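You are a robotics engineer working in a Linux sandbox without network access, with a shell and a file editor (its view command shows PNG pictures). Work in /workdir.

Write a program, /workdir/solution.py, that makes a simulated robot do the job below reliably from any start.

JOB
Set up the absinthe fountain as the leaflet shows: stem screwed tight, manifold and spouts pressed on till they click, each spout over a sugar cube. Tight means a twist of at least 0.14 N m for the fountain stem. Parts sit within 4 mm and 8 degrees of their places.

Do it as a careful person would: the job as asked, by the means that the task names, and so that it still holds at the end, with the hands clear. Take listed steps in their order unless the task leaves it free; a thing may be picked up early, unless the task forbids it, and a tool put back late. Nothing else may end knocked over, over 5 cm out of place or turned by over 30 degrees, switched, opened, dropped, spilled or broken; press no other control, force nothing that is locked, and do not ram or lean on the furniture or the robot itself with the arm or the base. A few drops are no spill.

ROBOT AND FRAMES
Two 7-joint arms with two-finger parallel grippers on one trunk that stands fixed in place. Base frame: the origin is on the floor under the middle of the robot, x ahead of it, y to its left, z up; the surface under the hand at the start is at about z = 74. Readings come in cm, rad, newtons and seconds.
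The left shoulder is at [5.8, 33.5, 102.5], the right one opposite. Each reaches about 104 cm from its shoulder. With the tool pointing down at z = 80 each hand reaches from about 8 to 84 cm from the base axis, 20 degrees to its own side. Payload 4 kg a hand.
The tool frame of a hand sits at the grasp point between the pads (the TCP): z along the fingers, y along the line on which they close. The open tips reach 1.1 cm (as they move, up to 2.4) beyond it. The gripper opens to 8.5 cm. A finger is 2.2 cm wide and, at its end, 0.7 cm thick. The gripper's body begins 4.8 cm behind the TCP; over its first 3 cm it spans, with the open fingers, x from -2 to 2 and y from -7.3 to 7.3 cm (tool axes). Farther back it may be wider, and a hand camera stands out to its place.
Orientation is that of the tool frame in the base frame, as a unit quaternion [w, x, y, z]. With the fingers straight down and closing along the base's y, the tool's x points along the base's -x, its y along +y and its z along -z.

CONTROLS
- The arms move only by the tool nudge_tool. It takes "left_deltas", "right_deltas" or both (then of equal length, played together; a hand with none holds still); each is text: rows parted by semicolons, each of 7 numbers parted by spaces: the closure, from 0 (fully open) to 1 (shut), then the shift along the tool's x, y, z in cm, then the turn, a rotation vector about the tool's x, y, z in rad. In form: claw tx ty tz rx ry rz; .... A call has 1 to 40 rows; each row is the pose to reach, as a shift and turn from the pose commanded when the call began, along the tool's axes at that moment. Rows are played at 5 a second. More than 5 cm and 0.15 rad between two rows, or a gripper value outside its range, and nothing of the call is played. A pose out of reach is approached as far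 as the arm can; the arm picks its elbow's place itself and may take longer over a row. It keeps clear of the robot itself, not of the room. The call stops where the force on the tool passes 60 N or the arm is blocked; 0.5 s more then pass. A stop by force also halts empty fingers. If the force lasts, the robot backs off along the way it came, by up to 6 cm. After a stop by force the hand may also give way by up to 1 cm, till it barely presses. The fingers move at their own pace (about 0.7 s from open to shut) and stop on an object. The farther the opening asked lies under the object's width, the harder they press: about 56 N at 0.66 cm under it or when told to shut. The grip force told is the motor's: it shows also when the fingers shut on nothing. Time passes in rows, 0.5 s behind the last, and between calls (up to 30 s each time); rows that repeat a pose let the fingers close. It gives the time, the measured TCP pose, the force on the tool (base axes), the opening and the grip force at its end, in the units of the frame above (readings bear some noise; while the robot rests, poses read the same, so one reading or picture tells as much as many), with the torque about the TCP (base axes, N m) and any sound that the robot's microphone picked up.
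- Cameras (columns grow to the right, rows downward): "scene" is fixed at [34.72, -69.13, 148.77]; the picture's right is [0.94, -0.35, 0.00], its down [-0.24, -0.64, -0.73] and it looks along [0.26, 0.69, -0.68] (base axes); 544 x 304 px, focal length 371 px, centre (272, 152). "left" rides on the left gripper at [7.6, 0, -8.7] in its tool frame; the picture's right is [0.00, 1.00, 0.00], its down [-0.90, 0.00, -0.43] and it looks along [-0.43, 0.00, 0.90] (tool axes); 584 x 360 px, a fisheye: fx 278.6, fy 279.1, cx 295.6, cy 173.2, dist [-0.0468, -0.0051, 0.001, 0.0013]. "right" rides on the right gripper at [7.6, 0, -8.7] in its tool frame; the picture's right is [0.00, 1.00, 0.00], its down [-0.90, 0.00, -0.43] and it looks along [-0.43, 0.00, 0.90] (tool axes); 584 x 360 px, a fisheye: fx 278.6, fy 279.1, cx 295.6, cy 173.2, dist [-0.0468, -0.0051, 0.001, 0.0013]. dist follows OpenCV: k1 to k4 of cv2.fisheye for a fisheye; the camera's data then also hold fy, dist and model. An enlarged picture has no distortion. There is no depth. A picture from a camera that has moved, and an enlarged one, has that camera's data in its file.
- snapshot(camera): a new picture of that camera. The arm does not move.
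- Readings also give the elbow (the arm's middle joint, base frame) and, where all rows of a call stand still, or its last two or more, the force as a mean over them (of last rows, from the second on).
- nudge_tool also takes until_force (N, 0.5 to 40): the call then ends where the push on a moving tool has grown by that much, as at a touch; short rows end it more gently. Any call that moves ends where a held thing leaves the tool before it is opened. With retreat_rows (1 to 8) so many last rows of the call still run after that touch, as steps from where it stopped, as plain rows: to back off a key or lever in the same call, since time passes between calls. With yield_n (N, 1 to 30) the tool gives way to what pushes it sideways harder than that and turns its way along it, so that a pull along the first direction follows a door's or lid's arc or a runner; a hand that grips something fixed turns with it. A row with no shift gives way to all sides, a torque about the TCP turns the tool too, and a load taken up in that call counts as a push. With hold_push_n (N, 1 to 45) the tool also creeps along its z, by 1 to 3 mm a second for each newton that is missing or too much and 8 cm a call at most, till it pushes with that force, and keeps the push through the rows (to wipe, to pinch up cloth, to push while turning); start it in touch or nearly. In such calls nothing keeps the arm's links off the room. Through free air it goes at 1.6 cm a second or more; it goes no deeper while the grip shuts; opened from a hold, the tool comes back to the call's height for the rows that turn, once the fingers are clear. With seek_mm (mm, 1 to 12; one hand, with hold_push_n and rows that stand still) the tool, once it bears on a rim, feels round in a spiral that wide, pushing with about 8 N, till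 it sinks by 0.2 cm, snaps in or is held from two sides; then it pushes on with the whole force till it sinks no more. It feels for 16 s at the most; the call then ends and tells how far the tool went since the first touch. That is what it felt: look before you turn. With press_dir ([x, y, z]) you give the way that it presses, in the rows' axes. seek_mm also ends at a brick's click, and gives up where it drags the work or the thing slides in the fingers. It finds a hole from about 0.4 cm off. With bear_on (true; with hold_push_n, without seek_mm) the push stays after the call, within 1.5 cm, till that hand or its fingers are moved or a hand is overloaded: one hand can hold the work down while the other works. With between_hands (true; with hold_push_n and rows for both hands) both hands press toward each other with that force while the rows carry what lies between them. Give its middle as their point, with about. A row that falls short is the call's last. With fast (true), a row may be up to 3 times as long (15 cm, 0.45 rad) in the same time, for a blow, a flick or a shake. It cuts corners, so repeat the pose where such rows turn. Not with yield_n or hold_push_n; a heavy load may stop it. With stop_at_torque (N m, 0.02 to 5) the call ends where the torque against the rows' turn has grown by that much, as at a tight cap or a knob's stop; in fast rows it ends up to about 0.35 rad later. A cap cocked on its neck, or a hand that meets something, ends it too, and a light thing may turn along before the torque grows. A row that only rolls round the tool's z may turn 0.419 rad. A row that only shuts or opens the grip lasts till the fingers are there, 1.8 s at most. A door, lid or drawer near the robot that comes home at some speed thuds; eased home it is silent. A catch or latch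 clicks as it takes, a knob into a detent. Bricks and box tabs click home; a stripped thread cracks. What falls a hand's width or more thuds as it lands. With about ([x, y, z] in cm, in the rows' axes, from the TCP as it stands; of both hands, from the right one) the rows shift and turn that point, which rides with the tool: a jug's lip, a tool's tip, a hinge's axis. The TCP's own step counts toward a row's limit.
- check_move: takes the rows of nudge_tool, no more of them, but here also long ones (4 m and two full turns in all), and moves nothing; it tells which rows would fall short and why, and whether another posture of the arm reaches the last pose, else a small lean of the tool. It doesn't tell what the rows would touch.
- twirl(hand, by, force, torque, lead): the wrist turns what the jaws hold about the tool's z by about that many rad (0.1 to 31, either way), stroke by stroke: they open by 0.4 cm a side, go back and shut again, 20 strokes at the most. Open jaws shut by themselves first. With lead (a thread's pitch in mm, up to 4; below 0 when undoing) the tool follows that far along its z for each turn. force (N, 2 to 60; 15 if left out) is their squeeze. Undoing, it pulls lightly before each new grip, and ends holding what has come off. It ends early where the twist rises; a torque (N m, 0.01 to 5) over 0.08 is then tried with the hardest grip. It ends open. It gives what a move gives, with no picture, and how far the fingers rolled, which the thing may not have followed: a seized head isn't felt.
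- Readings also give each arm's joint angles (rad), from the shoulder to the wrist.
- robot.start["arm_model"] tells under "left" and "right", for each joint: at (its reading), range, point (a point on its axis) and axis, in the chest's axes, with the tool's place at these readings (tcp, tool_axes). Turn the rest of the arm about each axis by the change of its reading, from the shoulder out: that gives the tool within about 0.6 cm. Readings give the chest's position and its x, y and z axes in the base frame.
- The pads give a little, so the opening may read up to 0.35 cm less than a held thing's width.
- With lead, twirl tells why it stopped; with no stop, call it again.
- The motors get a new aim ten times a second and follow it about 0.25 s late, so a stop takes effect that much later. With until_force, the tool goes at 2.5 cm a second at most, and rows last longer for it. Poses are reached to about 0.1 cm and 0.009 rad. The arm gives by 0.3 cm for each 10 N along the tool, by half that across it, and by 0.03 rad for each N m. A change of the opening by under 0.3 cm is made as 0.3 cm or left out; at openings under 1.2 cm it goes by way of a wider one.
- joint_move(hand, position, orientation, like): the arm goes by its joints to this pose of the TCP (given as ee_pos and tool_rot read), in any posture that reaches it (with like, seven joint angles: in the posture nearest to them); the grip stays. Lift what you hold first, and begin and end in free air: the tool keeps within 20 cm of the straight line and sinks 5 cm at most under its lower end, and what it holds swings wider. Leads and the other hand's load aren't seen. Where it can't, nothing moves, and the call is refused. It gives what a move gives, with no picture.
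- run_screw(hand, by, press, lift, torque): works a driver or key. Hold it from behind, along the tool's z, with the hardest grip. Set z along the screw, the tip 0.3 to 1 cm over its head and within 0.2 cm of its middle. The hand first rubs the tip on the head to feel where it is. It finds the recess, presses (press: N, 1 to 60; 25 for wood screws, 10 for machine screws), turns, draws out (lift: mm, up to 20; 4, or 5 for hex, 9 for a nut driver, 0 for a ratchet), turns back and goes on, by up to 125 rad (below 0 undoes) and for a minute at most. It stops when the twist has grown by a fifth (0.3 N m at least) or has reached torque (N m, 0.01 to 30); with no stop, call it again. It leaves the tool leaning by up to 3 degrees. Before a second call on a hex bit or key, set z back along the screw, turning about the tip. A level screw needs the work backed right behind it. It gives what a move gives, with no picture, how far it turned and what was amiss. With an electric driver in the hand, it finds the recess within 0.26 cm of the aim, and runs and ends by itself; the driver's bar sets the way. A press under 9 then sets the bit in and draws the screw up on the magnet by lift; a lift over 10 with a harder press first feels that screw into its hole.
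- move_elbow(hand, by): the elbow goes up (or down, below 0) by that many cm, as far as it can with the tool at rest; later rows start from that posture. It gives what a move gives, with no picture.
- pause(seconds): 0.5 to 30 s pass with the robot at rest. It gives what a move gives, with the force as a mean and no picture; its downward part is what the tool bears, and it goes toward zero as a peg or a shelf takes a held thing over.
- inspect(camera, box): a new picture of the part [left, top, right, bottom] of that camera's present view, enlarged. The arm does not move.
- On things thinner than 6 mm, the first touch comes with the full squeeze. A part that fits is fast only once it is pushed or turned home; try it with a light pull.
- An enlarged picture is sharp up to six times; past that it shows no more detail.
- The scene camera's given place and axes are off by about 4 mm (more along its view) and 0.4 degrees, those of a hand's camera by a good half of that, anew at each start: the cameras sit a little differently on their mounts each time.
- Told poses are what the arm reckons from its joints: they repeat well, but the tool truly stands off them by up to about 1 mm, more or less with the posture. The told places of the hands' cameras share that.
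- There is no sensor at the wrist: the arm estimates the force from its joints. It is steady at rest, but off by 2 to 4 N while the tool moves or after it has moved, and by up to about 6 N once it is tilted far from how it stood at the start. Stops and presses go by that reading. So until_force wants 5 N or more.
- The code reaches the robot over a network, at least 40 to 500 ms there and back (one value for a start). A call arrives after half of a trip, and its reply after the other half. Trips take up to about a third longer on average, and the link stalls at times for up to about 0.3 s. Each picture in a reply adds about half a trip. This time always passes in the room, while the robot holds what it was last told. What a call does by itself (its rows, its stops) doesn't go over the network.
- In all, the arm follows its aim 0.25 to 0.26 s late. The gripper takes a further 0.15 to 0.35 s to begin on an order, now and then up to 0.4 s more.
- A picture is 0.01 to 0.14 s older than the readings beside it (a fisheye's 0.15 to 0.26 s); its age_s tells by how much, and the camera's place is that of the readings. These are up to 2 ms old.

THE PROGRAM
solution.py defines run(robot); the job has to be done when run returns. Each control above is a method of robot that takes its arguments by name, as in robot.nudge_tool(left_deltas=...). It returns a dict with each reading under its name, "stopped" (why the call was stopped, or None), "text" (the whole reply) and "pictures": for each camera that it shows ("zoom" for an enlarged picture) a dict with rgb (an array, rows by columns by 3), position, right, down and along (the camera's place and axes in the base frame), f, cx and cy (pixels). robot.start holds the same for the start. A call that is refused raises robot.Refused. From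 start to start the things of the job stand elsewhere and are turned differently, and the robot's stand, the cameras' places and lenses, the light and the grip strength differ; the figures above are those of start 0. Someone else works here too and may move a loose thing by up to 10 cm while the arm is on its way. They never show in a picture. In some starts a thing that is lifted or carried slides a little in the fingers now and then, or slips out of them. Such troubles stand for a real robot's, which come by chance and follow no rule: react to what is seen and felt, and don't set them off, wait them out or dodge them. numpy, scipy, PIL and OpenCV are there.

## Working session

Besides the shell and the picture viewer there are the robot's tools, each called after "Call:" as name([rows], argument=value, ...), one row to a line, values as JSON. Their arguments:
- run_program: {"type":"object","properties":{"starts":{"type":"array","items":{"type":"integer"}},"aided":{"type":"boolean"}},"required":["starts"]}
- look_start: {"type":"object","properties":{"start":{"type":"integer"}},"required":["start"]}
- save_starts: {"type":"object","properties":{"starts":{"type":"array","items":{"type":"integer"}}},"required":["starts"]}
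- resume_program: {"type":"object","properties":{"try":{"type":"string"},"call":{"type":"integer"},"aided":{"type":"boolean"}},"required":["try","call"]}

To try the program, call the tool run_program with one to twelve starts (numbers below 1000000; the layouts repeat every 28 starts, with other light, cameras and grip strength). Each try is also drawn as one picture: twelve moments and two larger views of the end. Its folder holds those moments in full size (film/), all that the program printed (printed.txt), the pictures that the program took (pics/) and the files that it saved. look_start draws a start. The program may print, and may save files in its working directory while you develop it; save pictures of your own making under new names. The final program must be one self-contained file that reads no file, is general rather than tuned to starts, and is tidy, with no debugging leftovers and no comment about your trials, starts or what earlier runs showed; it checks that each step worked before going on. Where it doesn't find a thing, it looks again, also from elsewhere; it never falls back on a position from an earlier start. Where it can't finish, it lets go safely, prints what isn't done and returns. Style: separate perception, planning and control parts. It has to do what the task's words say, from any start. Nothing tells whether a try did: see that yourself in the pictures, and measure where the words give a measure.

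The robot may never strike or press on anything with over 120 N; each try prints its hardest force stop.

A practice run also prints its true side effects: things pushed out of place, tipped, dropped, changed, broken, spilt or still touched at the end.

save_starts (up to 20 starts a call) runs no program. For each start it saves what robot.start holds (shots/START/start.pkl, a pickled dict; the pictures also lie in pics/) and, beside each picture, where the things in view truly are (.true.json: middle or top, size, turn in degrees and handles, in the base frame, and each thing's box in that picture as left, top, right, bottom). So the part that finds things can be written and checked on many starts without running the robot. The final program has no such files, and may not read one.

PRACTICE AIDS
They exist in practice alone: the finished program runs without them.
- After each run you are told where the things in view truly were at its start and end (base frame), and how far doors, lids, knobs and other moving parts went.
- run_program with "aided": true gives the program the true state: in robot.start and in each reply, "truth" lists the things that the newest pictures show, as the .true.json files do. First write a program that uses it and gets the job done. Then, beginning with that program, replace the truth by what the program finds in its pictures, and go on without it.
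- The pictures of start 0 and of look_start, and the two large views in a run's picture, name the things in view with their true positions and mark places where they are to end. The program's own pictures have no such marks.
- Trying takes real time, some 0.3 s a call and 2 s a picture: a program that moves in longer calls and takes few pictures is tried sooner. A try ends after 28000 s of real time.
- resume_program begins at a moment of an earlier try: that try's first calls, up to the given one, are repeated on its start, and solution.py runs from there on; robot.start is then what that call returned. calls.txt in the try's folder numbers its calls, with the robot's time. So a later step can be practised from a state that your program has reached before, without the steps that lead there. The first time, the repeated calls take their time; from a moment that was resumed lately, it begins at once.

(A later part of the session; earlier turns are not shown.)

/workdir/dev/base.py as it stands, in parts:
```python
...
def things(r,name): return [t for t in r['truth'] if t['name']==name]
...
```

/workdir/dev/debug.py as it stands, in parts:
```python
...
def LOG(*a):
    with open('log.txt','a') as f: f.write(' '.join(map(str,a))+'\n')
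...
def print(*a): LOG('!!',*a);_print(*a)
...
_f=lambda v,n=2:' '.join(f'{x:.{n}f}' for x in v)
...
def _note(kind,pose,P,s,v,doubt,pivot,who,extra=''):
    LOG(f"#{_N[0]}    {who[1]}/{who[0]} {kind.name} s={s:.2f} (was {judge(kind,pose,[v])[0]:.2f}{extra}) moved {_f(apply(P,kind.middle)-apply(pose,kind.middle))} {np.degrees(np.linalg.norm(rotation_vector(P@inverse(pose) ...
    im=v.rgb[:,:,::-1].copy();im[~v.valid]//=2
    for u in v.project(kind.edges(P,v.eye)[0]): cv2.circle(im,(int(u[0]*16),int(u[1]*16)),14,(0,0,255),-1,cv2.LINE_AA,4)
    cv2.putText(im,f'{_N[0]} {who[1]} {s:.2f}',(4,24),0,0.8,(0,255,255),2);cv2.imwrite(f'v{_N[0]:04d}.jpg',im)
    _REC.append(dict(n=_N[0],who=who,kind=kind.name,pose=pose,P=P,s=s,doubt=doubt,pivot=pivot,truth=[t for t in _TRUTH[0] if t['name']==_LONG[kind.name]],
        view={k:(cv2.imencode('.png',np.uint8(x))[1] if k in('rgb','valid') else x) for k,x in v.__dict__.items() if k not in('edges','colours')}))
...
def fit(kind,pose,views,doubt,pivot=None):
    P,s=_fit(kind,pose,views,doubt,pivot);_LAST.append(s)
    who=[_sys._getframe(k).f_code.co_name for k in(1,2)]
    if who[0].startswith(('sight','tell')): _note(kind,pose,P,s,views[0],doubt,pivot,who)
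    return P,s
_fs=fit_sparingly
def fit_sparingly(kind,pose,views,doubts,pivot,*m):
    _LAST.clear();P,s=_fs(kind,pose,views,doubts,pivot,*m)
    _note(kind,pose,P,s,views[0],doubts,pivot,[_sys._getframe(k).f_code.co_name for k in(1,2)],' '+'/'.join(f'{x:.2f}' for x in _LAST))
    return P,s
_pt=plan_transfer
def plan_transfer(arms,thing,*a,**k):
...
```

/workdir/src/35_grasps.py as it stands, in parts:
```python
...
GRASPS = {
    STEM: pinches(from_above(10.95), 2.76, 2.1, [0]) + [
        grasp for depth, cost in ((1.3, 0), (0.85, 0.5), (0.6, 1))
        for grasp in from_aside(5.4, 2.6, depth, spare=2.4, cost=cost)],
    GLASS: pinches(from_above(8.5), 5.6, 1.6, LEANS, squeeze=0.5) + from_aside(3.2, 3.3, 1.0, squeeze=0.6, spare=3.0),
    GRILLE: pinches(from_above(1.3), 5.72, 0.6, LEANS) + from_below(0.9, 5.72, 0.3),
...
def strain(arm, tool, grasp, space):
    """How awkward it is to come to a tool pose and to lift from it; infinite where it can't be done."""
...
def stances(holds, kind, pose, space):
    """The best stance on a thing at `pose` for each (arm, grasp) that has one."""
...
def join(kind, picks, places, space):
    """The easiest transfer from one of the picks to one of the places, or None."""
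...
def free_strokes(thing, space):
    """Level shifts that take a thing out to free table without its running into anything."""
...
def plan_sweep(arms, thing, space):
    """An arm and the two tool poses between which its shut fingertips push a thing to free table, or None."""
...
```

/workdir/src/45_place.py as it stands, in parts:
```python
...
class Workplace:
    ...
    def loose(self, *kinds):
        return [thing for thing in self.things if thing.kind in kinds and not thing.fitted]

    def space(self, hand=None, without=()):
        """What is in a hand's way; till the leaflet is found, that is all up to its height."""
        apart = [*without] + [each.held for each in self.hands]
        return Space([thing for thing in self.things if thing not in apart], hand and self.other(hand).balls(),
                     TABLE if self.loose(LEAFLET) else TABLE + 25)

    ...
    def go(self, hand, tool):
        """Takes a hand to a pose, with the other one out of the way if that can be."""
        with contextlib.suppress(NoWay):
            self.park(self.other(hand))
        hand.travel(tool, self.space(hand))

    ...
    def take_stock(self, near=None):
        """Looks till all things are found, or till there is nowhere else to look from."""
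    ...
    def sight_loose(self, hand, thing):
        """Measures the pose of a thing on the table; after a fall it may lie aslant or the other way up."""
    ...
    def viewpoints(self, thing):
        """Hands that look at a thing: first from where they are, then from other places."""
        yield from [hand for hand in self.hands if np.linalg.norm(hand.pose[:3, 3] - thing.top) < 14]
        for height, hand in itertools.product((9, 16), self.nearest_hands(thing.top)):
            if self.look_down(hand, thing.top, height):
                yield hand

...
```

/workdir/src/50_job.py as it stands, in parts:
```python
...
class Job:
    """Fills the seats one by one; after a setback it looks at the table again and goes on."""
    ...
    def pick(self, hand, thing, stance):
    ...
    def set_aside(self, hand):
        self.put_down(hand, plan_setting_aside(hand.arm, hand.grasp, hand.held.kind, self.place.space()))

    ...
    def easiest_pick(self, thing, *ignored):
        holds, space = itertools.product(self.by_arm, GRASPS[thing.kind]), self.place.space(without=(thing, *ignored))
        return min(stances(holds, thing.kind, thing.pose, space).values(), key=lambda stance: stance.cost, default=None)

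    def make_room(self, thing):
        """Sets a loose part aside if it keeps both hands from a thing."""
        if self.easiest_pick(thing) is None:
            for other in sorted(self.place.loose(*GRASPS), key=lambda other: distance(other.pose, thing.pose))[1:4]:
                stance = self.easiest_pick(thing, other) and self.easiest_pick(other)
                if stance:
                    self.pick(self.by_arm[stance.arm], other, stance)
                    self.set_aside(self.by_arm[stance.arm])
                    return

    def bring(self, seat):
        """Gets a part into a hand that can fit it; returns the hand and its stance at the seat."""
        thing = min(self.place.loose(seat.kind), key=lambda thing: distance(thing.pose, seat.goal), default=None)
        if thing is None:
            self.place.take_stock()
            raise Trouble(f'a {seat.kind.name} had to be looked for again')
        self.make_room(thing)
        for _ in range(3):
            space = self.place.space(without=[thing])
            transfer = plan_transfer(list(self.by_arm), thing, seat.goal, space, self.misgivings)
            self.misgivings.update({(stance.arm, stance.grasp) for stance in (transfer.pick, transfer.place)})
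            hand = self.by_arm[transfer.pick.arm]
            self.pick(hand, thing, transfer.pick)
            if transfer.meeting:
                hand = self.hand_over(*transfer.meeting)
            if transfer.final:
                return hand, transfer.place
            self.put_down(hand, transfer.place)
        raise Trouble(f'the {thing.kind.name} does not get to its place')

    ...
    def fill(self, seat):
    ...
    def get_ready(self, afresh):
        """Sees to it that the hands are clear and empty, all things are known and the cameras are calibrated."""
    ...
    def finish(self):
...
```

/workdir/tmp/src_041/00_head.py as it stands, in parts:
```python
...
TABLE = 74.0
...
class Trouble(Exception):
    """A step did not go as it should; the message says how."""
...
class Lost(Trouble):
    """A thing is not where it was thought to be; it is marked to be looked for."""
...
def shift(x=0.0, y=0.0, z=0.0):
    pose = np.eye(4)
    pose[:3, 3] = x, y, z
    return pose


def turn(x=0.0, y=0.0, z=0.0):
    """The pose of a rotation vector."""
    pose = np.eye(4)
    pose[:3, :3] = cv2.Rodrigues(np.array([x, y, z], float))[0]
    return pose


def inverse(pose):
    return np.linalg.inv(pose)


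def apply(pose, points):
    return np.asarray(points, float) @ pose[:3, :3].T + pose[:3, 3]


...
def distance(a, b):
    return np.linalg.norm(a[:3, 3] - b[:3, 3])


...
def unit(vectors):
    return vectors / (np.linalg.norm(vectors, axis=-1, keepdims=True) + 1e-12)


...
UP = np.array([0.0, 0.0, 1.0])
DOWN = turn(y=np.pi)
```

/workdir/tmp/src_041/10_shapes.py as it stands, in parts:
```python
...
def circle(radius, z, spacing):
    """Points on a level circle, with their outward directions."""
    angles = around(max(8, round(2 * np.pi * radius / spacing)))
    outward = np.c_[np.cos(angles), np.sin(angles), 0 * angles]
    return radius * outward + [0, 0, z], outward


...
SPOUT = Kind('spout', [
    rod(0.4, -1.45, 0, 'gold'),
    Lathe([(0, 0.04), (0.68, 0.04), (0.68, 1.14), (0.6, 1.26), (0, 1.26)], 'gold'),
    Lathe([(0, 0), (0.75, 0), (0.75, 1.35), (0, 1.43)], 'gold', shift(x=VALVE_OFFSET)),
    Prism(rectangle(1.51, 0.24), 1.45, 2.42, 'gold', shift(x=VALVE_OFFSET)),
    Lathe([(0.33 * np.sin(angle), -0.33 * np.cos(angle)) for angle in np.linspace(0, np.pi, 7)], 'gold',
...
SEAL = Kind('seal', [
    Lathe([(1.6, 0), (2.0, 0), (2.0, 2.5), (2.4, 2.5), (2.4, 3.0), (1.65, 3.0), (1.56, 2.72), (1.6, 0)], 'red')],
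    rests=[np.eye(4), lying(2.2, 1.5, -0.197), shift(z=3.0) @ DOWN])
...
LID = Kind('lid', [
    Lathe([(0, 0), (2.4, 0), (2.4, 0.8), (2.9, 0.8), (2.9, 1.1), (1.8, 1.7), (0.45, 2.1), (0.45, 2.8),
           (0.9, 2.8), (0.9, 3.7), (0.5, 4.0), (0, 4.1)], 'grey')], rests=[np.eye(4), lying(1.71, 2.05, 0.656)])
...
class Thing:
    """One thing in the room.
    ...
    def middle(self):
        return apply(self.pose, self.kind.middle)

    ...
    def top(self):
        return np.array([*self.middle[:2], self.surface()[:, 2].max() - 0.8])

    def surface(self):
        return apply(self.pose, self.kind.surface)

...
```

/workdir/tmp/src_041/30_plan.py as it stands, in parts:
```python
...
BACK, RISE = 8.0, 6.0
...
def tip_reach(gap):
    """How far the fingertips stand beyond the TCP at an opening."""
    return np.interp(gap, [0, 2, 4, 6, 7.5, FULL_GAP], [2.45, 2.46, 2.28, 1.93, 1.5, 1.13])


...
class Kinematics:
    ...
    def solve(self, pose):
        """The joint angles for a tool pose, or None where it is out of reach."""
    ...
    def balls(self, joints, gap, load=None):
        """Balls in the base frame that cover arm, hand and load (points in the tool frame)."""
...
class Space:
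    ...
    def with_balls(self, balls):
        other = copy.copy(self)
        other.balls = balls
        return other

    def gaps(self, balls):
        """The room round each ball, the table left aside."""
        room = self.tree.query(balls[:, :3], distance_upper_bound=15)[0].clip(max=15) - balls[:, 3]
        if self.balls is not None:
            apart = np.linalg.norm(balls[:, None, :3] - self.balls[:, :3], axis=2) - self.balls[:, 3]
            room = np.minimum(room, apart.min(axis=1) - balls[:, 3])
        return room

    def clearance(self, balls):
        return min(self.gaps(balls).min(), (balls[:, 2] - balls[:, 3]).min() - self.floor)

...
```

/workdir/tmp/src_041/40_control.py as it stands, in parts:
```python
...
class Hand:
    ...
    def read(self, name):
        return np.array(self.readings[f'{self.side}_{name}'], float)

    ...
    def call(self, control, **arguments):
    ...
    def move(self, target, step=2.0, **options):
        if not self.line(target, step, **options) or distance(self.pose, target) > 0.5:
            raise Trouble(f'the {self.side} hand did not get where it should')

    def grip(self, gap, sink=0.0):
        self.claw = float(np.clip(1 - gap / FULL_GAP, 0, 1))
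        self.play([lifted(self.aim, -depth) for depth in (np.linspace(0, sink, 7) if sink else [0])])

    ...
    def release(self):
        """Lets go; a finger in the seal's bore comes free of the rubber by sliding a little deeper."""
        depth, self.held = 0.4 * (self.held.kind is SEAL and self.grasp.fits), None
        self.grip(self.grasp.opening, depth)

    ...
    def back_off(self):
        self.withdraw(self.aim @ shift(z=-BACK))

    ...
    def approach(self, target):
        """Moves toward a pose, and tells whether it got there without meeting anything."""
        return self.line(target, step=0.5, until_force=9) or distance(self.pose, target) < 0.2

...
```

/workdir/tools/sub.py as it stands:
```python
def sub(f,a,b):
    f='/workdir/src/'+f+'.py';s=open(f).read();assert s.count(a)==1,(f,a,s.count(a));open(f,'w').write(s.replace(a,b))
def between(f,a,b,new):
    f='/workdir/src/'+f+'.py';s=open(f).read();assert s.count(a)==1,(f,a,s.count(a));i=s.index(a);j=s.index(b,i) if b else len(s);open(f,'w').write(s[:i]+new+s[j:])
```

```bash
cd /workdir; python3 - <<'E'
exec(open('/workdir/tools/sub.py').read())
between('35_grasps','def plan_sweep(',None,'''def plan_sweep(arms, thing, space):
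    """An arm and the two tool poses between which its shut fingertips push a thing to free table, or None."""
    def room(arm, tools, space):
        least = np.inf
        for tool in tools:
            posture = arm.solve(tool)
            if posture is None or posture[3] < 0.4 or abs(posture[6]) > 2.5:
                return 0
            least = min(least, space.clearance(arm.balls(posture, 0)))
            if least <= 0:
                return 0
        return least

    offsets, random, options = thing.surface() - thing.middle, np.random.default_rng(0), []
    beside = space.with_balls(np.c_[thing.surface(), np.full(len(offsets), 0.2)])
    for stroke, arm in itertools.product(list(free_strokes(thing, space)) * 400, arms):
        way, height = unit(stroke), random.uniform(TABLE + 0.2, thing.top[2] + 0.3)
        gap, lean = random.uniform(1, 4), random.uniform(-0.85, 0.85, 2)
        behind = thing.middle + way * ((offsets[np.abs(offsets @ np.cross(UP, way)) < 1.2] @ way).min() - gap)
        start = (shift(*behind[:2], height) @ turn(*lean) @ turn(z=random.uniform(-np.pi, np.pi)) @ DOWN
                 @ shift(z=-tip_reach(0)))
        least = room(arm, (start @ shift(z=-back) for back in (0, 2, 4, BACK)), beside)
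        if least:
            path = [shift(*share * (stroke + (gap - 1) * way)) @ start for share in np.linspace(0, 1, 7)]
            least = min(least, room(arm, path + [path[-1] @ shift(z=-BACK)], space))
            cost = abs(height - thing.middle[2] + 0.3) + 0.2 * np.linalg.norm(stroke) + np.linalg.norm(lean)
            options += [(cost - 4 * min(least, 0.5), arm, start, path[-1])] * (least > 0.1)
    return min(options, key=lambda option: option[0])[1:] if options else None


''')
E
(python3 tmp/pb2.py 8 9 > tmp/a.txt & python3 tmp/pb2.py 10 12 > tmp/b.txt; wait); cat tmp/a.txt tmp/b.txt
```

```text
Traceback (most recent call last):
  File "/workdir/tmp/pb2.py", line 19, in <module>
    if not g: t1=time.time();r=plan_sweep(arms,th,sp);sw+=r is not None;TT.append((len(list(free_strokes(th,sp))),int(r is not None),round(time.time()-t1)))
                               ~~~~~~~~~~^^^^^^^^^^^^
  File "/workdir/src/35_grasps.py", line 298, in plan_sweep
    options += [(cost - 4 * min(least, 0.5), arm, start, path[-1])] * (least > 0.1)
               ~~~~~~~~~~~~~~~~~~~~~~~~~~~~~~~~~~~~~~~~~~~~~~~~~~~~~^~~~~~~~~~~~~~~
TypeError: can't multiply sequence by non-int of type 'numpy.bool'
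Traceback (most recent call last):
  File "/workdir/tmp/pb2.py", line 19, in <module>
    if not g: t1=time.time();r=plan_sweep(arms,th,sp);sw+=r is not None;TT.append((len(list(free_strokes(th,sp))),int(r is not None),round(time.time()-t1)))
                               ~~~~~~~~~~^^^^^^^^^^^^
  File "/workdir/src/35_grasps.py", line 298, in plan_sweep
    options += [(cost - 4 * min(least, 0.5), arm, start, path[-1])] * (least > 0.1)
               ~~~~~~~~~~~~~~~~~~~~~~~~~~~~~~~~~~~~~~~~~~~~~~~~~~~~~^~~~~~~~~~~~~~~
TypeError: can't multiply sequence by non-int of type 'numpy.bool'
```

```bash
cd /workdir; python3 - <<'E'
exec(open('/workdir/tools/sub.py').read())
sub('35_grasps','''            options += [(cost - 4 * min(least, 0.5), arm, start, path[-1])] * (least > 0.1)
''','''            if least > 0.1:
                options.append((cost - 4 * min(least, 0.5), arm, start, path[-1]))
''')
E
(python3 tmp/pb2.py 8 9 > tmp/a.txt & python3 tmp/pb2.py 10 12 > tmp/b.txt; wait); cat tmp/a.txt tmp/b.txt
```

```text
spout base 1 + 6 / 16 [(9, 1, 4), (8, 0, 3), (8, 1, 2), (2, 0, 1), (6, 0, 3), (6, 0, 2), (3, 0, 1), (4, 0, 2), (5, 0, 2), (8, 1, 3), (8, 1, 4), (3, 0, 2), (9, 1, 4), (7, 1, 2), (8, 0, 4)]
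spout beside 14 + 2 / 16 [(12, 1, 4), (11, 1, 3)]
spout base 3 + 2 / 16 [(5, 0, 2), (4, 0, 2), (8, 1, 3), (4, 0, 2), (2, 0, 2), (7, 0, 3), (6, 0, 2), (7, 1, 3), (6, 0, 3), (3, 0, 2), (8, 0, 3), (4, 0, 2), (5, 0, 2)]
spout beside 14 + 2 / 16 [(10, 1, 3), (10, 1, 4)]
seal base 7 + 2 / 16 [(8, 0, 5), (11, 1, 4), (9, 0, 5), (4, 0, 3), (7, 0, 4), (10, 1, 3), (7, 0, 4), (7, 0, 3), (5, 0, 2)]
seal beside 14 + 2 / 16 [(11, 1, 6), (10, 1, 5)]
lid base 7 + 5 / 16 [(7, 1, 3), (11, 1, 5), (7, 0, 3), (9, 1, 5), (8, 1, 3), (10, 1, 4), (7, 0, 4), (9, 0, 3), (6, 0, 4)]
lid beside 10 + 6 / 16 [(11, 1, 8), (10, 1, 4), (11, 1, 4), (11, 1, 5), (13, 1, 9), (11, 1, 4)]
```

```bash
cd /workdir; python3 - <<'E'
exec(open('/workdir/tools/sub.py').read())
between('35_grasps','def free_strokes(',None,'''def free_strokes(thing, space):
    """The level ways in which a thing can slide out to free table, each with its length."""
    surface = thing.surface()
    body = np.c_[surface, np.zeros(len(surface))][surface[:, 2] > surface[:, 2].min() + 0.45]
    for way in circle(1, 0, 0.3)[0]:
        room = np.array([space.gaps(body + [*way * length, 0]).min() for length in range(15)])
        length = np.argmax(room > min(4, room.max() - 0.01))
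        if length and room[length] > 2 and room[:length].min() > min(0.2, room[0] - 0.1):
            yield way, length


def plan_sweep(arms, thing, space):
    """An arm and the two tool poses between which its shut fingertips push a thing toward free table, or None."""
    def clear(arm, tool, space):
        postures = (arm.solve(tool @ shift(z=-back)) for back in (0, 2, 4, BACK))
        return all(posture is not None and posture[3] > 0.4 and abs(posture[6]) < 2.5
                   and space.clearance(arm.balls(posture, 0)) > 0.15 for posture in postures)

    offsets, random, options = thing.surface() - thing.middle, np.random.default_rng(0), []
    beside = space.with_balls(np.c_[thing.surface(), np.full(len(offsets), 0.2)])
    for (way, length), arm in itertools.product(list(free_strokes(thing, space)) * 500, arms):
        height, gap, lean = random.uniform(TABLE, thing.top[2] + 0.3), random.uniform(1, 4), random.uniform(-1, 1, 2)
        behind = thing.middle + way * ((offsets[np.abs(offsets @ np.cross(UP, way)) < 1.2] @ way).min() - gap)
        tool = shift(*behind[:2], height) @ turn(*lean) @ turn(z=random.uniform(-np.pi, np.pi)) @ DOWN
        path = [shift(*way * step) @ tool @ shift(z=-tip_reach(0)) for step in np.arange(gap + length)]
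        if len(options) < 40 and clear(arm, path[0], beside):
            path = list(itertools.takewhile(lambda tool: clear(arm, tool, space), path))
            short = gap + length - len(path)
            cost = abs(height - thing.middle[2] + 0.3) + np.linalg.norm(lean) + 0.2 * length + 0.6 * short
            if short < max(length - 3, 0.1):
                options.append((cost, arm, path[0], path[-1]))
    return min(options, key=lambda option: option[0])[1:] if options else None


''')
E
(python3 tmp/pb2.py 8 9 > tmp/a.txt & python3 tmp/pb2.py 10 12 > tmp/b.txt; wait); cat tmp/a.txt tmp/b.txt
```

```text
spout base 1 + 8 / 16 [(9, 1, 5), (8, 0, 5), (8, 1, 4), (2, 0, 1), (6, 0, 4), (6, 0, 3), (3, 1, 2), (4, 1, 4), (5, 0, 3), (8, 1, 4), (8, 0, 5), (3, 1, 2), (9, 1, 5), (7, 1, 3), (8, 0, 5)]
spout beside 14 + 2 / 16 [(12, 1, 6), (11, 1, 5)]
spout base 3 + 8 / 16 [(5, 1, 3), (4, 0, 3), (8, 1, 4), (4, 1, 4), (2, 1, 2), (7, 0, 4), (6, 0, 3), (7, 0, 4), (6, 1, 5), (3, 1, 3), (8, 0, 4), (4, 1, 3), (5, 1, 3)]
spout beside 14 + 2 / 16 [(10, 1, 4), (10, 1, 5)]
seal base 7 + 9 / 16 [(8, 1, 6), (11, 1, 6), (9, 1, 6), (4, 1, 4), (7, 1, 6), (10, 1, 5), (7, 1, 6), (7, 1, 3), (5, 1, 4)]
seal beside 14 + 2 / 16 [(11, 1, 3), (10, 1, 3)]
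lid base 7 + 8 / 16 [(7, 1, 5), (11, 1, 4), (7, 1, 5), (9, 1, 4), (8, 1, 4), (10, 1, 3), (7, 1, 5), (9, 0, 5), (6, 1, 7)]
lid beside 10 + 6 / 16 [(11, 1, 3), (10, 1, 4), (11, 1, 4), (11, 1, 3), (13, 1, 3), (11, 1, 7)]
```

```bash
cd /workdir; sed -i 's/def plan_sweep/def plan_rake/' src/35_grasps.py; sed -i 's/plan_sweep/plan_rake/' tmp/pb2.py; python3 - <<'E'
exec(open('/workdir/tools/sub.py').read())
between('50_job','    def make_room(self, thing):','    def bring(self, seat):','''    def rake_out(self, thing):
        """Pushes a thing toward free table with the shut fingertips."""
        plan = plan_rake(list(self.by_arm), thing, self.place.space(without=[thing]))
        if plan:
            arm, start, end = plan
            hand = self.by_arm[arm]
            hand.grip(0)
            self.place.go(hand, start @ shift(z=-BACK))
            if hand.approach(start):
                hand.approach(end)
            hand.back_off()
            raise Lost(thing, f'the {thing.kind.name} had to be pushed to where a hand gets at it')

    def make_room(self, thing):
        """For a thing that no hand seems to get at: looks closely, then moves what is in the way, or the thing."""
        for hand in itertools.islice(self.place.viewpoints(thing), 1):
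            thing.pose = self.place.sight_loose(hand, thing)
        if self.easiest_pick(thing):
            return
        for other in sorted(self.place.loose(*GRASPS), key=lambda other: distance(other.pose, thing.pose))[1:4]:
            stance = self.easiest_pick(thing, other) and self.easiest_pick(other)
            if stance:
                self.pick(self.by_arm[stance.arm], other, stance)
                self.set_aside(self.by_arm[stance.arm])
                return
        self.rake_out(thing)

''')
sub('50_job','''        self.make_room(thing)
        for _''','''        if not self.easiest_pick(thing):
            self.make_room(thing)
        for _''')
E
cat > dev/fall.py <<'E'

# ---- dev only: drop parts on and beside the half-built fountain, and fetch them back
class _Spot:
    def __init__(s,kind,goal): s.kind,s.goal=kind,goal
def _retry(self,f,n=8):
    for k in range(n):
        try: self.get_ready(afresh=k%4==3);return f() or True
        except Trouble as e: print('   .',e)
def _falls(self):
    place=self.place
    def build():
        for seat in self.seats[:9]:
            if not seat.done: self.fill(seat)
    if not _retry(self,build): return
    rng=np.random.default_rng(int(place.things[1].middle[0]*1000))
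    for kind in (SPOUT,SEAL,LID,SPOUT,SEAL):
        def drop():
            thing=place.loose(kind)[0];space=place.space(without=[thing]);B=self.base.thing.pose
            picks=stances(itertools.product(self.by_arm,GRASPS[kind]),kind,thing.pose,space)
            for k in range(400):
                side=np.sign(-B[0,1]) if rng.random()<0.75 else -np.sign(-B[0,1])
                c=apply(B,[rng.uniform(-9,9),side*rng.uniform(2,4+k*0.02),rng.uniform(4,6+k*0.05)])
                P=shift(*c)@turn(*rng.normal(0,0.25,2))@turn(z=rng.uniform(0,6.3))@shift(*-thing.middle)@thing.pose
                if space.tree.query(Thing(kind,P).surface())[0].min()<0.8: continue
                ok=[(st,st.grasp) for st in picks.values() if strain(st.arm,P@inverse(thing.pose)@st.tool,st.grasp,space)<2.6]
                if ok: break
            st=min(ok,key=lambda o:o[0].cost)[0];hand=self.by_arm[st.arm];T=P@inverse(thing.pose)@st.tool
            self.pick(hand,thing,st);place.go(hand,T@shift(z=-BACK));hand.move(T);hand.release();hand.back_off()
            hand.call('pause',seconds=2);thing.missed=True;LOG('== DROPPED',kind.name,_f(apply(inverse(B),c)))
        if not _retry(self,drop,3): continue
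        def back():
            thing=place.loose(kind)[:1]
            if not thing: place.take_stock();raise Trouble('looked again')
            thing=thing[0];L=apply(inverse(self.base.thing.pose),thing.middle);LOG('== AT',_f(L));_AT.append(_f(L,1))
            if not self.easiest_pick(thing): self.make_room(thing)
            st=self.easiest_pick(thing)
            if not st: raise Lost(thing,'no hand')
            hand=self.by_arm[st.arm];self.pick(hand,thing,st);self.set_aside(hand)
        _AT=[];ok=_retry(self,back);print(kind.name,'RECOVERED' if ok else 'FAILED',_AT)
        if not ok: break
    self.finish()
Job.run=_falls
E
python3 - <<'E'
s=open('/workdir/dev/debug.py').read()
s=s.replace("""_fs=fit_sparingly
def fit_sparingly(kind,pose,views,doubts,pivot,*m):
    _LAST.clear();P,s=_fs(kind,pose,views,doubts,pivot,*m)
    _note(kind,pose,P,s,views[0],doubts,pivot,[_sys._getframe(k).f_code.co_name for k in(1,2)],' '+'/'.join(f'{x:.2f}' for x in _LAST))
    return P,s
""","""def _wrap(f):
    def g(kind,pose,views,doubts,pivot,*m):
        who=[_sys._getframe(k).f_code.co_name for k in(1,2)]
        if who[0]=='fit_widely': return f(kind,pose,views,doubts,pivot,*m)
        _LAST.clear();P,s=f(kind,pose,views,doubts,pivot,*m)
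        L=_LAST[:len(doubts)]+([max(_LAST[len(doubts):])] if len(_LAST)>len(doubts) else [])
        _note(kind,pose,P,s,views[0],doubts,pivot,[w.strip('<>') for w in who],' '+'/'.join(f'{x:.2f}' for x in L))
        return P,s
    return g
fit_sparingly=_wrap(fit_sparingly);fit_widely=_wrap(fit_widely)
_pr=plan_rake
def plan_rake(arms,thing,space):
    r=_pr(arms,thing,space);LOG('== rake',thing.kind.name,_f(thing.middle,1),r and ('LR'[int(r[0].shoulder[1]<0)],_f(apply(r[1],[0,0,2.45]),1),_f(apply(r[2],[0,0,2.45]),1),_f(r[1][:3,2])));return r
""").replace("_note(kind,pose,P,s,views[0],doubt,pivot,who)","_note(kind,pose,P,s,views[0],doubt,pivot,[w.strip('<>') for w in who])")
open('/workdir/dev/debug.py','w').write(s)
E
tools/build.sh debug fall
```

```text
2238 solution.py
```

Call:
run_program(starts=[86,89,93,94,95,96], aided=true)

```text
start 86: the program ran to its end; ended at 1537 s after 596 calls; force stops 0; side effects: none; picture: runs/042_start86/film.png
truly, at the start (base frame, cm): fountain base middle [46.9, 18.4, 75.5], turned 5.0 degrees; absinthe glass middle [43.0, 36.5, 78.4], turned -150.0 degrees; sugar grille middle [75.9, 23.2, 74.8], turned -31.0 degrees; sugar cube middle [73.0, -5.6, 76.8], turned -97.0 degrees; absinthe glass middle [60.9, 63.2, 78.4], turned 105.0 degrees; sugar grille middle [55.5, 38.5, 74.8], turned 51.0 degrees; sugar cube middle [73.0, -9.4, 76.8], turned -83.0 degrees; drip spout middle [78.9, 0.4, 74.7], turned -104.0 degrees; drip spout middle [39.4, -7.3, 74.7], turned 111.0 degrees; rubber seal middle [49.9, -17.9, 75.5], turned -144.0 degrees; water globe middle [69.1, -30.8, 79.5], turned 30.0 degrees; fountain lid middle [46.1, -30.8, 76.0], turned -6.0 degrees; fountain stem middle [70.4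, 9.4, 75.6], turned 107.0 degrees; manifold middle [57.3, -2.5, 76.5], turned -30.0 degrees; spout block middle [71.8, -7.5, 75.0], turned -90.0 degrees
truly, at the end (base frame, cm): fountain base middle [46.8, 18.4, 75.5], turned 5.0 degrees; absinthe glass middle [56.7, 19.4, 79.6], turned -159.0 degrees; sugar grille middle [37.1, 17.6, 84.1], turned -41.0 degrees; sugar cube middle [56.7, 19.4, 84.8], turned -86.0 degrees; absinthe glass middle [37.2, 17.5, 79.6], turned 50.0 degrees; sugar grille middle [56.6, 19.3, 84.1], turned 41.0 degrees; sugar cube middle [37.0, 17.6, 84.8], turned 4.0 degrees; drip spout middle [39.9, 0.2, 74.7], turned 0.0 degrees; drip spout middle [53.3, 19.0, 90.0], turned 5.0 degrees; rubber seal middle [48.0, -7.7, 75.5], turned -163.0 degrees; water globe middle [69.1, -30.8, 79.5], turned 30.0 degrees; fountain lid middle [52.2, 4.0, 76.0], turned -78.0 degrees; fountain stem middle [46.8, 18.4, 82.0], turned 112.0 degrees; manifold middle [46.8, 18.4, 89.3], turned 5.0 degrees
   . the left fingers did not close on the manifold
spout RECOVERED ['-4.4 10.8 0.8']
seal RECOVERED ['3.7 2.4 2.7']
lid RECOVERED ['-4.1 -3.4 3.2']
spout RECOVERED ['3.4 6.6 0.8']
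seal RECOVERED ['-3.4 -3.8 2.7']
Not done: a spout is not in its place.
Not done: a seal is not in its place.
Not done: a globe is not in its place.
Not done: a lid is not in its place.

start 89: the program ran to its end; ended at 2207 s after 720 calls; force stops 0; side effects: none; picture: runs/042_start89/film.png
truly, at the start (base frame, cm): fountain base middle [70.7, 15.0, 75.5], turned 82.0 degrees; absinthe glass middle [75.2, 47.8, 78.4], turned -43.0 degrees; sugar grille middle [58.4, -2.2, 74.8], turned 108.0 degrees; sugar cube middle [70.5, -13.5, 76.8], turned -82.0 degrees; absinthe glass middle [45.7, 22.9, 78.4], turned -152.0 degrees; sugar grille middle [73.4, 36.3, 74.8], turned 90.0 degrees; sugar cube middle [71.5, -17.1, 76.8], turned -68.0 degrees; drip spout middle [57.9, 6.4, 74.7], turned 26.0 degrees; drip spout middle [78.2, -14.9, 74.7], turned -77.0 degrees; rubber seal middle [63.9, -30.4, 75.5], turned -153.0 degrees; water globe middle [74.8, -32.3, 79.5], turned -19.0 degrees; fountain lid middle [39.5, -14.3, 76.0], turned -39.0 degrees; fountain stem middle [47.3, 34.0, 75.6], turned -133.0 degrees; manifold middle [56.7, -14.4, 76.5], turned 29.0 degrees; spout block middle [69.8, -15.6, 75.0], turned -75.0 degrees
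truly, at the end (base frame, cm): fountain base middle [70.7, 15.0, 75.5], turned 82.0 degrees; absinthe glass middle [72.1, 24.6, 79.6], turned -82.0 degrees; sugar grille middle [69.5, 5.3, 84.1], turned 120.0 degrees; sugar cube middle [72.1, 24.5, 84.8], turned -10.0 degrees; absinthe glass middle [69.5, 5.3, 79.6], turned -160.0 degrees; sugar grille middle [72.1, 24.5, 84.1], turned 66.0 degrees; sugar cube middle [69.6, 5.4, 84.8], turned -94.0 degrees; drip spout middle [71.6, 21.4, 90.0], turned 82.0 degrees; drip spout middle [65.4, 8.9, 75.9], turned -151.0 degrees; rubber seal middle [51.9, -0.2, 75.5], turned 20.0 degrees; water globe middle [74.8, -32.3, 79.5], turned -19.0 degrees; fountain lid middle [40.1, -12.2, 75.7], turned -6.0 degrees; fountain stem middle [70.7, 15.0, 82.0], turned -111.0 degrees; manifold middle [70.7, 15.0, 89.3], turned 83.0 degrees
spout RECOVERED ['5.0 9.4 0.8']
seal RECOVERED ['6.5 6.9 2.2']
lid RECOVERED ['-4.4 13.7 1.7']
   . the spout slipped out of the left hand
   . the left fingers did not close on the spout
   . no hand
   . no hand
   . the spout is not where it was
   . the spout had to be pushed to where a hand gets at it
   . no hand
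   . the spout is not where it was
   . the spout is not where it was
   . the spout had to be pushed to where a hand gets at it
spout FAILED ['-5.7 3.6 2.0', '-5.7 3.6 2.0', '-28.4 -0.1 0.8', '-5.1 2.0 2.0', '-5.6 3.5 2.0', '-10.3 5.1 2.0', '-30.4 -1.0 0.8', '-8.0 4.3 2.0']
Not done: a spout is not in its place.
Not done: a seal is not in its place.
Not done: a globe is not in its place.
Not done: a lid is not in its place.

start 93: the program ran to its end; ended at 1189 s after 374 calls; force stops 0; side effects: fount sugar2 is still touched; picture: runs/042_start93/film.png
truly, at the start (base frame, cm): fountain base middle [59.9, 5.6, 75.5], turned -84.0 degrees; absinthe glass middle [56.6, 30.1, 78.4], turned 139.0 degrees; sugar grille middle [65.3, 39.7, 74.8], turned 153.0 degrees; sugar cube middle [74.2, -10.4, 76.8], turned -102.0 degrees; absinthe glass middle [56.1, 56.4, 78.4], turned 120.0 degrees; sugar grille middle [78.3, 47.0, 74.8], turned -73.0 degrees; sugar cube middle [73.8, -14.2, 76.8], turned -88.0 degrees; drip spout middle [56.7, -34.8, 74.7], turned 94.0 degrees; drip spout middle [68.7, -36.2, 74.7], turned 30.0 degrees; rubber seal middle [39.9, -27.9, 75.5], turned -138.0 degrees; water globe middle [35.5, -7.3, 79.5], turned 129.0 degrees; fountain lid middle [44.8, 10.6, 76.0], turned -77.0 degrees; fountain stem middle [71.1, 29.9, 75.6], turned -2.0 degrees; manifold middle [46.8, 20.7, 76.5], turned -7.0 degrees
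truly, at the end (base frame, cm): fountain base middle [59.9, 5.5, 75.5], turned -84.0 degrees; absinthe glass middle [58.9, 15.2, 79.6], turned 115.0 degrees; sugar grille middle [58.9, 15.2, 84.1], turned 143.0 degrees; sugar cube middle [59.0, 15.1, 84.8], turned -86.0 degrees; absinthe glass middle [60.9, -4.3, 79.6], turned 50.0 degrees; sugar grille middle [32.7, -44.4, 74.8], turned 8.0 degrees; sugar cube middle [11.7, -34.8, 74.8], turned 65.0 degrees; drip spout middle [56.7, -34.8, 74.7], turned 94.0 degrees; drip spout middle [68.7, -36.2, 74.7], turned 30.0 degrees; rubber seal middle [39.9, -27.9, 75.5], turned -138.0 degrees; water globe middle [35.5, -7.3, 79.5], turned 129.0 degrees; fountain lid middle [45.0, 10.9, 76.0], turned -77.0 degrees; fountain stem middle [59.9, 5.5, 82.0], turned 112.0 degrees; manifold middle [46.8, 20.7, 76.5], turned -7.0 degrees; spout block middle [72.8, -12.2, 75.0], turned -95.0 degrees; fountain leaflet middle [90.2, 4.6, 87.3], turned -85.0 degrees
   . the cube does not show in its place
   . the cube does not sit as it should
   . no hand gets at the cube
   . the cube is not where it was
   . the cube is not where it was
   . the cube is not where it was
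   . the right hand met something on its way to the cube
   . the cube is not where it was

start 94: the program ran to its end; ended at 1711 s after 627 calls; force stops 0; side effects: none; picture: runs/042_start94/film.png
truly, at the start (base frame, cm): fountain base middle [54.4, 24.6, 75.5], turned -8.0 degrees; absinthe glass middle [52.0, 37.8, 78.4], turned -141.0 degrees; sugar grille middle [65.9, 47.6, 74.8], turned 96.0 degrees; sugar cube middle [69.9, -13.0, 76.8], turned -99.0 degrees; absinthe glass middle [57.3, 52.5, 78.4], turned 66.0 degrees; sugar grille middle [75.8, 35.7, 74.8], turned -70.0 degrees; sugar cube middle [69.8, -16.8, 76.8], turned -85.0 degrees; drip spout middle [78.8, -7.2, 74.7], turned 126.0 degrees; drip spout middle [38.0, -27.2, 74.7], turned -7.0 degrees; rubber seal middle [59.1, -34.1, 75.5], turned -149.0 degrees; water globe middle [76.3, -35.0, 79.5], turned -120.0 degrees; fountain lid middle [57.7, -16.4, 76.0], turned -120.0 degrees; fountain stem middle [71.9, 6.8, 75.6], turned -160.0 degrees; manifold middle [53.9, 7.2, 76.5], turned -62.0 degrees; spout block middle [68.6, -14.8, 75.0], turned -92.0 degrees
truly, at the end (base frame, cm): fountain base middle [54.4, 24.6, 75.5], turned -9.0 degrees; absinthe glass middle [44.8, 26.1, 79.6], turned -150.0 degrees; sugar grille middle [44.8, 26.0, 84.1], turned 73.0 degrees; sugar cube middle [44.7, 26.1, 84.8], turned -7.0 degrees; absinthe glass middle [64.2, 23.2, 79.9], turned 43.0 degrees; sugar grille middle [64.8, 23.7, 84.4], turned -79.0 degrees; sugar cube middle [65.1, 24.0, 85.1], turned -98.0 degrees; drip spout middle [48.0, 25.5, 90.0], turned 172.0 degrees; drip spout middle [39.9, -0.1, 74.7], turned 0.0 degrees; rubber seal middle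 [48.1, -8.0, 75.5], turned -24.0 degrees; water globe middle [76.3, -35.0, 79.5], turned -120.0 degrees; fountain lid middle [52.2, 4.1, 76.0], turned 98.0 degrees; fountain stem middle [54.4, 24.6, 82.0], turned -96.0 degrees; manifold middle [54.4, 24.6, 89.3], turned -8.0 degrees
   . the spout lies otherwise than it seemed
spout RECOVERED ['-4.0 3.4 2.0', '-3.7 3.6 1.9']
   . the left fingers did not close on the seal
seal RECOVERED ['5.0 3.4 2.7']
lid RECOVERED ['-4.4 3.3 3.2']
   . the spout had to be pushed to where a hand gets at it
   . the spout slipped out of the left hand
spout RECOVERED ['-6.0 -5.7 0.8', '-4.4 -7.4 0.8', '-3.9 -7.7 0.8']
seal RECOVERED ['-6.3 2.1 2.7']
Not done: a spout is not in its place.
Not done: a seal is not in its place.
Not done: a globe is not in its place.
Not done: a lid is not in its place.

start 95: the program ran to its end; ended at 2319 s after 777 calls; force stops 0; side effects: none; picture: runs/042_start95/film.png
truly, at the start (base frame, cm): fountain base middle [60.0, 5.0, 75.5], turned -90.0 degrees; absinthe glass middle [69.7, 15.4, 78.4], turned -5.0 degrees; sugar grille middle [46.0, 26.4, 74.8], turned 109.0 degrees; sugar cube middle [69.3, -17.8, 76.8], turned -76.0 degrees; absinthe glass middle [64.5, 55.6, 78.4], turned 16.0 degrees; sugar grille middle [49.3, 7.2, 74.8], turned -173.0 degrees; sugar cube middle [70.6, -21.4, 76.8], turned -62.0 degrees; drip spout middle [78.8, 2.3, 74.7], turned -118.0 degrees; drip spout middle [78.4, -8.4, 74.7], turned -90.0 degrees; rubber seal middle [54.1, -41.1, 75.5], turned 15.0 degrees; water globe middle [69.5, -43.2, 79.5], turned 129.0 degrees; fountain lid middle [47.4, -1.7, 76.0], turned 55.0 degrees; fountain stem middle [71.8, 35.4, 75.6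], turned -18.0 degrees; manifold middle [69.7, 0.6, 76.5], turned -83.0 degrees; spout block middle [68.8, -20.0, 75.0], turned -69.0 degrees
truly, at the end (base frame, cm): fountain base middle [60.0, 5.0, 75.5], turned -90.0 degrees; absinthe glass middle [60.1, 14.8, 79.6], turned -6.0 degrees; sugar grille middle [60.1, -4.6, 84.1], turned 98.0 degrees; sugar cube middle [60.3, 15.0, 84.8], turned -91.0 degrees; absinthe glass middle [60.1, -4.7, 79.6], turned -29.0 degrees; sugar grille middle [60.2, 14.9, 84.1], turned -143.0 degrees; sugar cube middle [60.1, -4.4, 84.8], turned -89.0 degrees; drip spout middle [60.1, 11.5, 90.0], turned 90.0 degrees; drip spout middle [57.1, 1.9, 75.9], turned 170.0 degrees; rubber seal middle [54.1, -41.1, 75.5], turned 15.0 degrees; water globe middle [69.5, -43.2, 79.5], turned 129.0 degrees; fountain lid middle [47.4, -1.7, 76.0], turned 55.0 degrees; fountain stem middle [60.0, 5.0, 82.0], turned 105.0 degrees; manifold middle [60.0, 5.0, 89.3], turned -91.0 degrees
   . the manifold slipped out of the right hand
   . no hand
   . no hand
   . the spout is not where it was
   . looked again
   . no hand
   . no hand
   . the spout is not where it was
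   . looked again
spout FAILED ['-2.9 2.7 2.0', '-2.9 2.9 2.0', '-1.2 3.1 2.0', '-3.0 2.8 2.0', '-2.8 3.1 2.0', '-1.2 3.1 2.0']
Not done: a spout is not in its place.
Not done: a seal is not in its place.
Not done: a globe is not in its place.
Not done: a lid is not in its place.

start 96: the program ran to its end; ended at 2562 s after 905 calls; force stops 0; side effects: none; picture: runs/042_start96/film.png
truly, at the start (base frame, cm): fountain base middle [54.8, 2.6, 75.5], turned -90.0 degrees; absinthe glass middle [51.2, 23.5, 78.4], turned -73.0 degrees; sugar grille middle [68.4, 2.2, 74.8], turned -106.0 degrees; sugar cube middle [70.9, -11.6, 76.8], turned -89.0 degrees; absinthe glass middle [66.3, 25.3, 78.4], turned -69.0 degrees; sugar grille middle [47.0, 38.5, 74.8], turned 179.0 degrees; sugar cube middle [71.5, -15.4, 76.8], turned -75.0 degrees; drip spout middle [62.8, 12.5, 74.7], turned 89.0 degrees; drip spout middle [47.3, -19.5, 74.7], turned 75.0 degrees; rubber seal middle [49.7, -34.6, 75.5], turned 74.0 degrees; water globe middle [78.4, -34.9, 79.5], turned -92.0 degrees; fountain lid middle [55.7, -25.9, 76.0], turned -80.0 degrees; fountain stem middle [60.6, 43.1, 75.6], turned -117.0 degrees; manifold middle [35.9, -7.3, 76.5], turned -113.0 degrees; fountain leaflet middle [86.3, 6.5, 87.3], turned -90.0 degrees; spout block middle [70.0, -13.7, 75.0], turned -82.0 degrees
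truly, at the end (base frame, cm): fountain base middle [54.8, 2.6, 75.5], turned -90.0 degrees; absinthe glass middle [54.8, 12.4, 79.6], turned -85.0 degrees; sugar grille middle [54.9, 12.4, 84.1], turned -89.0 degrees; sugar cube middle [54.9, 12.5, 84.8], turned 0.0 degrees; absinthe glass middle [54.9, -7.2, 79.6], turned -114.0 degrees; sugar grille middle [55.0, -7.2, 84.1], turned 116.0 degrees; sugar cube middle [54.8, -7.1, 84.8], turned -90.0 degrees; drip spout middle [54.8, 9.0, 90.0], turned 90.0 degrees; drip spout middle [51.6, -1.0, 75.9], turned 176.0 degrees; rubber seal middle [49.7, -34.6, 75.5], turned 74.0 degrees; water globe middle [78.4, -34.9, 79.5], turned -92.0 degrees; fountain lid middle [55.7, -25.9, 76.0], turned -80.0 degrees; fountain stem middle [54.8, 2.6, 82.0], turned 91.0 degrees; manifold middle [54.8, 2.6, 89.3], turned -89.0 degrees
   . the grille slipped out of the left hand
   . the grille slipped out of the left hand
   . the left fingers did not close on the grille
   . the grille slipped out of the left hand
   . the cube does not sit as it should
   . no hand
   . no hand
   . looked again
   . no hand
   . no hand
   . the spout is not where it was
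   . the spout is not where it was
   . no hand
spout FAILED ['-3.4 3.4 2.0', '-3.5 3.1 2.0', '-3.6 3.3 2.0', '-3.4 3.4 2.0', '-0.1 4.1 2.0', '11.2 6.7 0.8', '-5.3 5.3 0.8']
Not done: a spout is not in its place.
Not done: a seal is not in its place.
Not done: a globe is not in its place.
Not done: a lid is not in its place.
```

```bash
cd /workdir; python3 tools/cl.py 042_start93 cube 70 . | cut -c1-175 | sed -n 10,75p
```

```text
213 sight_/ cube .70(.29) mv -.04 -.39 .00 4.0 t.0 |d -.01 -.08 .00 t0 z76.0
216 pick/betw cube .75(.58) mv -.00 -.02 .00 .1 t.0 |d -.01 -.10 .00 t0 z76.0
221 sight_/ gril .80(.54) mv -.02 -.16 .00 .0 t.0 |d -.02 -.15 .05 t0 z83.3
223 insert/held cube .43(.35) mv -.05 -.00 .00 .0 t.4 |d -.08 -.06 -.05 t0 z9.1
225 r uf6 p 61.03 -4.30 86.89 F 0.2 -0.1 3.2 g1.61/17.9 
228 genexp/fitt gril .42(.40) mv .01 .14 .00 .0 t.0 |d -.01 .19 -7.95 t0 z91.3
228 genexp/fitt cube .14(.08) mv .33 -.12 .00 3.8 t.0 |d .21 .03 -7.95 t0 z92.0
230 genexp/fitt gril .48(.43) mv -.22 .03 .00 .0 t.0 |d .96 .67 -7.15 t11 z89.7
230 genexp/fitt cube .20(.03) mv .81 .56 .00 .7 t.0 |d 1.87 1.33 -7.15 t11 z91.1
233 genexp/fitt gril .53(.45) mv .20 .01 .00 .0 t.0 |d 2.06 -19.51 .05 t0 z83.3
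233 genexp/fitt cube .25(.11) mv .79 -.48 .00 2.4 t.0 |d 2.76 -19.89 .05 t0 z84.0
!!    . the cube does not show in its place
235 r  p 33.04 -46.00 105.97 F -0.7 1.1 0.6 g8.51/0.0 heard: thud, thud
== found 1 of 1 [('base', '59.7 5.3 75.3', 0)]
246 genexp/fitt cube .19(.04 .19/.15/.15/.30) mv .69 .54 .00 1.0 t.0 |d 2.45 -19.03 .05 t0 z84.0
249 genexp/fitt cube .35(.06 .28/.35/.16/.41) mv -.75 -.04 .05 6.2 t6.2 |d 1.01 -19.62 .10 t0 z84.0
250 genexp/fitt gril .53(.45) mv .19 -.02 .00 .0 t.0 |d 2.02 -19.54 .05 t0 z83.3
250 genexp/fitt cube .35(.09) mv -.86 -.30 .00 2.2 t.0 |d 1.09 -19.89 .05 t0 z84.0
253 genexp/fitt gril .50(.46) mv .17 .14 .00 .0 t.0 |d 2.19 -19.41 .05 t0 z83.3
253 genexp/fitt cube .30(.08) mv .38 .44 .00 1.3 t.0 |d 2.50 -19.02 .05 t0 z84.0
256 genexp/fitt gril .52(.49) mv .28 .06 .00 .0 t.0 |d 2.47 -19.34 .05 t0 z83.3
256 genexp/fitt cube .19(.05) mv .48 -.39 .00 .0 t.0 |d 2.88 -19.78 .05 t0 z84.0
!!    . the cube does not sit as it should
259 sight_/r cube .52(.19 .26/.25/.52) mv -.17 .94 -.18 16.6 t15.7 |d .92 -18.95 -.13 t0 z84.0
== rake cube 59.9 -3.9 84.7 None
!!    . no hand gets at the cube
== found 7 of 7 [('seal', '40.0 -27.9 75.5', 0), ('spout', '68.6 -36.2 74.8', 90), ('spout', '56.8 -34.8 74.8', 90), ('globe', '35.5 -7.3 79.4', 0), (
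== plan cube 46.6 9.3 74.8 L0.1 w1.6 tilt 0 > L2.5 w1.6 tilt 0 final 61.4 -4.1 84.0
297 sight_/r cube .23(.18 .23/.19/.31) mv .03 -.28 .00 8.2 t.0 |d -12.38 -6.05 -1.00 t0 z84.0
!!    . the cube is not where it was
== found 1 of 1 [('cube', '43.4 11.6 74.8', 0)]
== plan cube 43.4 11.6 74.8 R0.5 w1.6 tilt 0 > R2.7 w1.6 tilt 0 final 61.4 -4.1 84.0
311 sight_/r cube .23(.12 .16/.23/.23) mv -.41 -.02 -.03 17.5 t17.4 |d -16.00 -3.55 -1.03 t0 z84.0
!!    . the cube is not where it was
== found 1 of 1 [('cube', '46.7 9.5 74.8', 0)]
== plan cube 46.7 9.5 74.8 L0.4 w1.6 tilt 0 > L2.9 w1.6 tilt 0 final 61.4 -4.1 84.0
326 sight_/r cube .27(.20 .27/.29/.34) mv -.05 -.28 .00 2.6 t.0 |d -12.33 -5.88 -1.00 t0 z84.0
!!    . the cube is not where it was
== found 1 of 1 [('cube', '42.9 11.3 74.8', 0)]
== plan cube 42.9 11.3 74.8 R0.8 w1.6 tilt 15 > R3.0 w1.6 tilt 15 final 61.4 -4.1 84.0
340 sight_/r cube .37(.22 .29/.37/.35) mv .09 -.24 -.03 6.4 t6.4 |d -16.00 -4.05 -1.03 t0 z84.0
342 r uf9 p 42.81 10.30 80.29 F -1.1 -0.1 0.3 g2.55/0.0 UNTIL
!!    . the right hand met something on its way to the cube
== found 7 of 7 [('seal', '40.0 -27.9 75.5', 0), ('spout', '68.5 -36.2 74.8', 90), ('spout', '56.7 -34.8 74.8', 90), ('globe', '35.5 -7.3 79.4', 0), (
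== plan cube 69.7 -17.9 76.8 R2.3 w1.6 tilt 15 > R3.4 w1.6 tilt 15 final 61.4 -4.1 84.0
374 sight_/r cube .30(.06 .30/.16/.37) mv .70 .03 .00 1.4 t.0 |d 11.42 -32.97 -8.00 t0 z84.0
!!    . the cube is not where it was
== real 1509 calls 374
```

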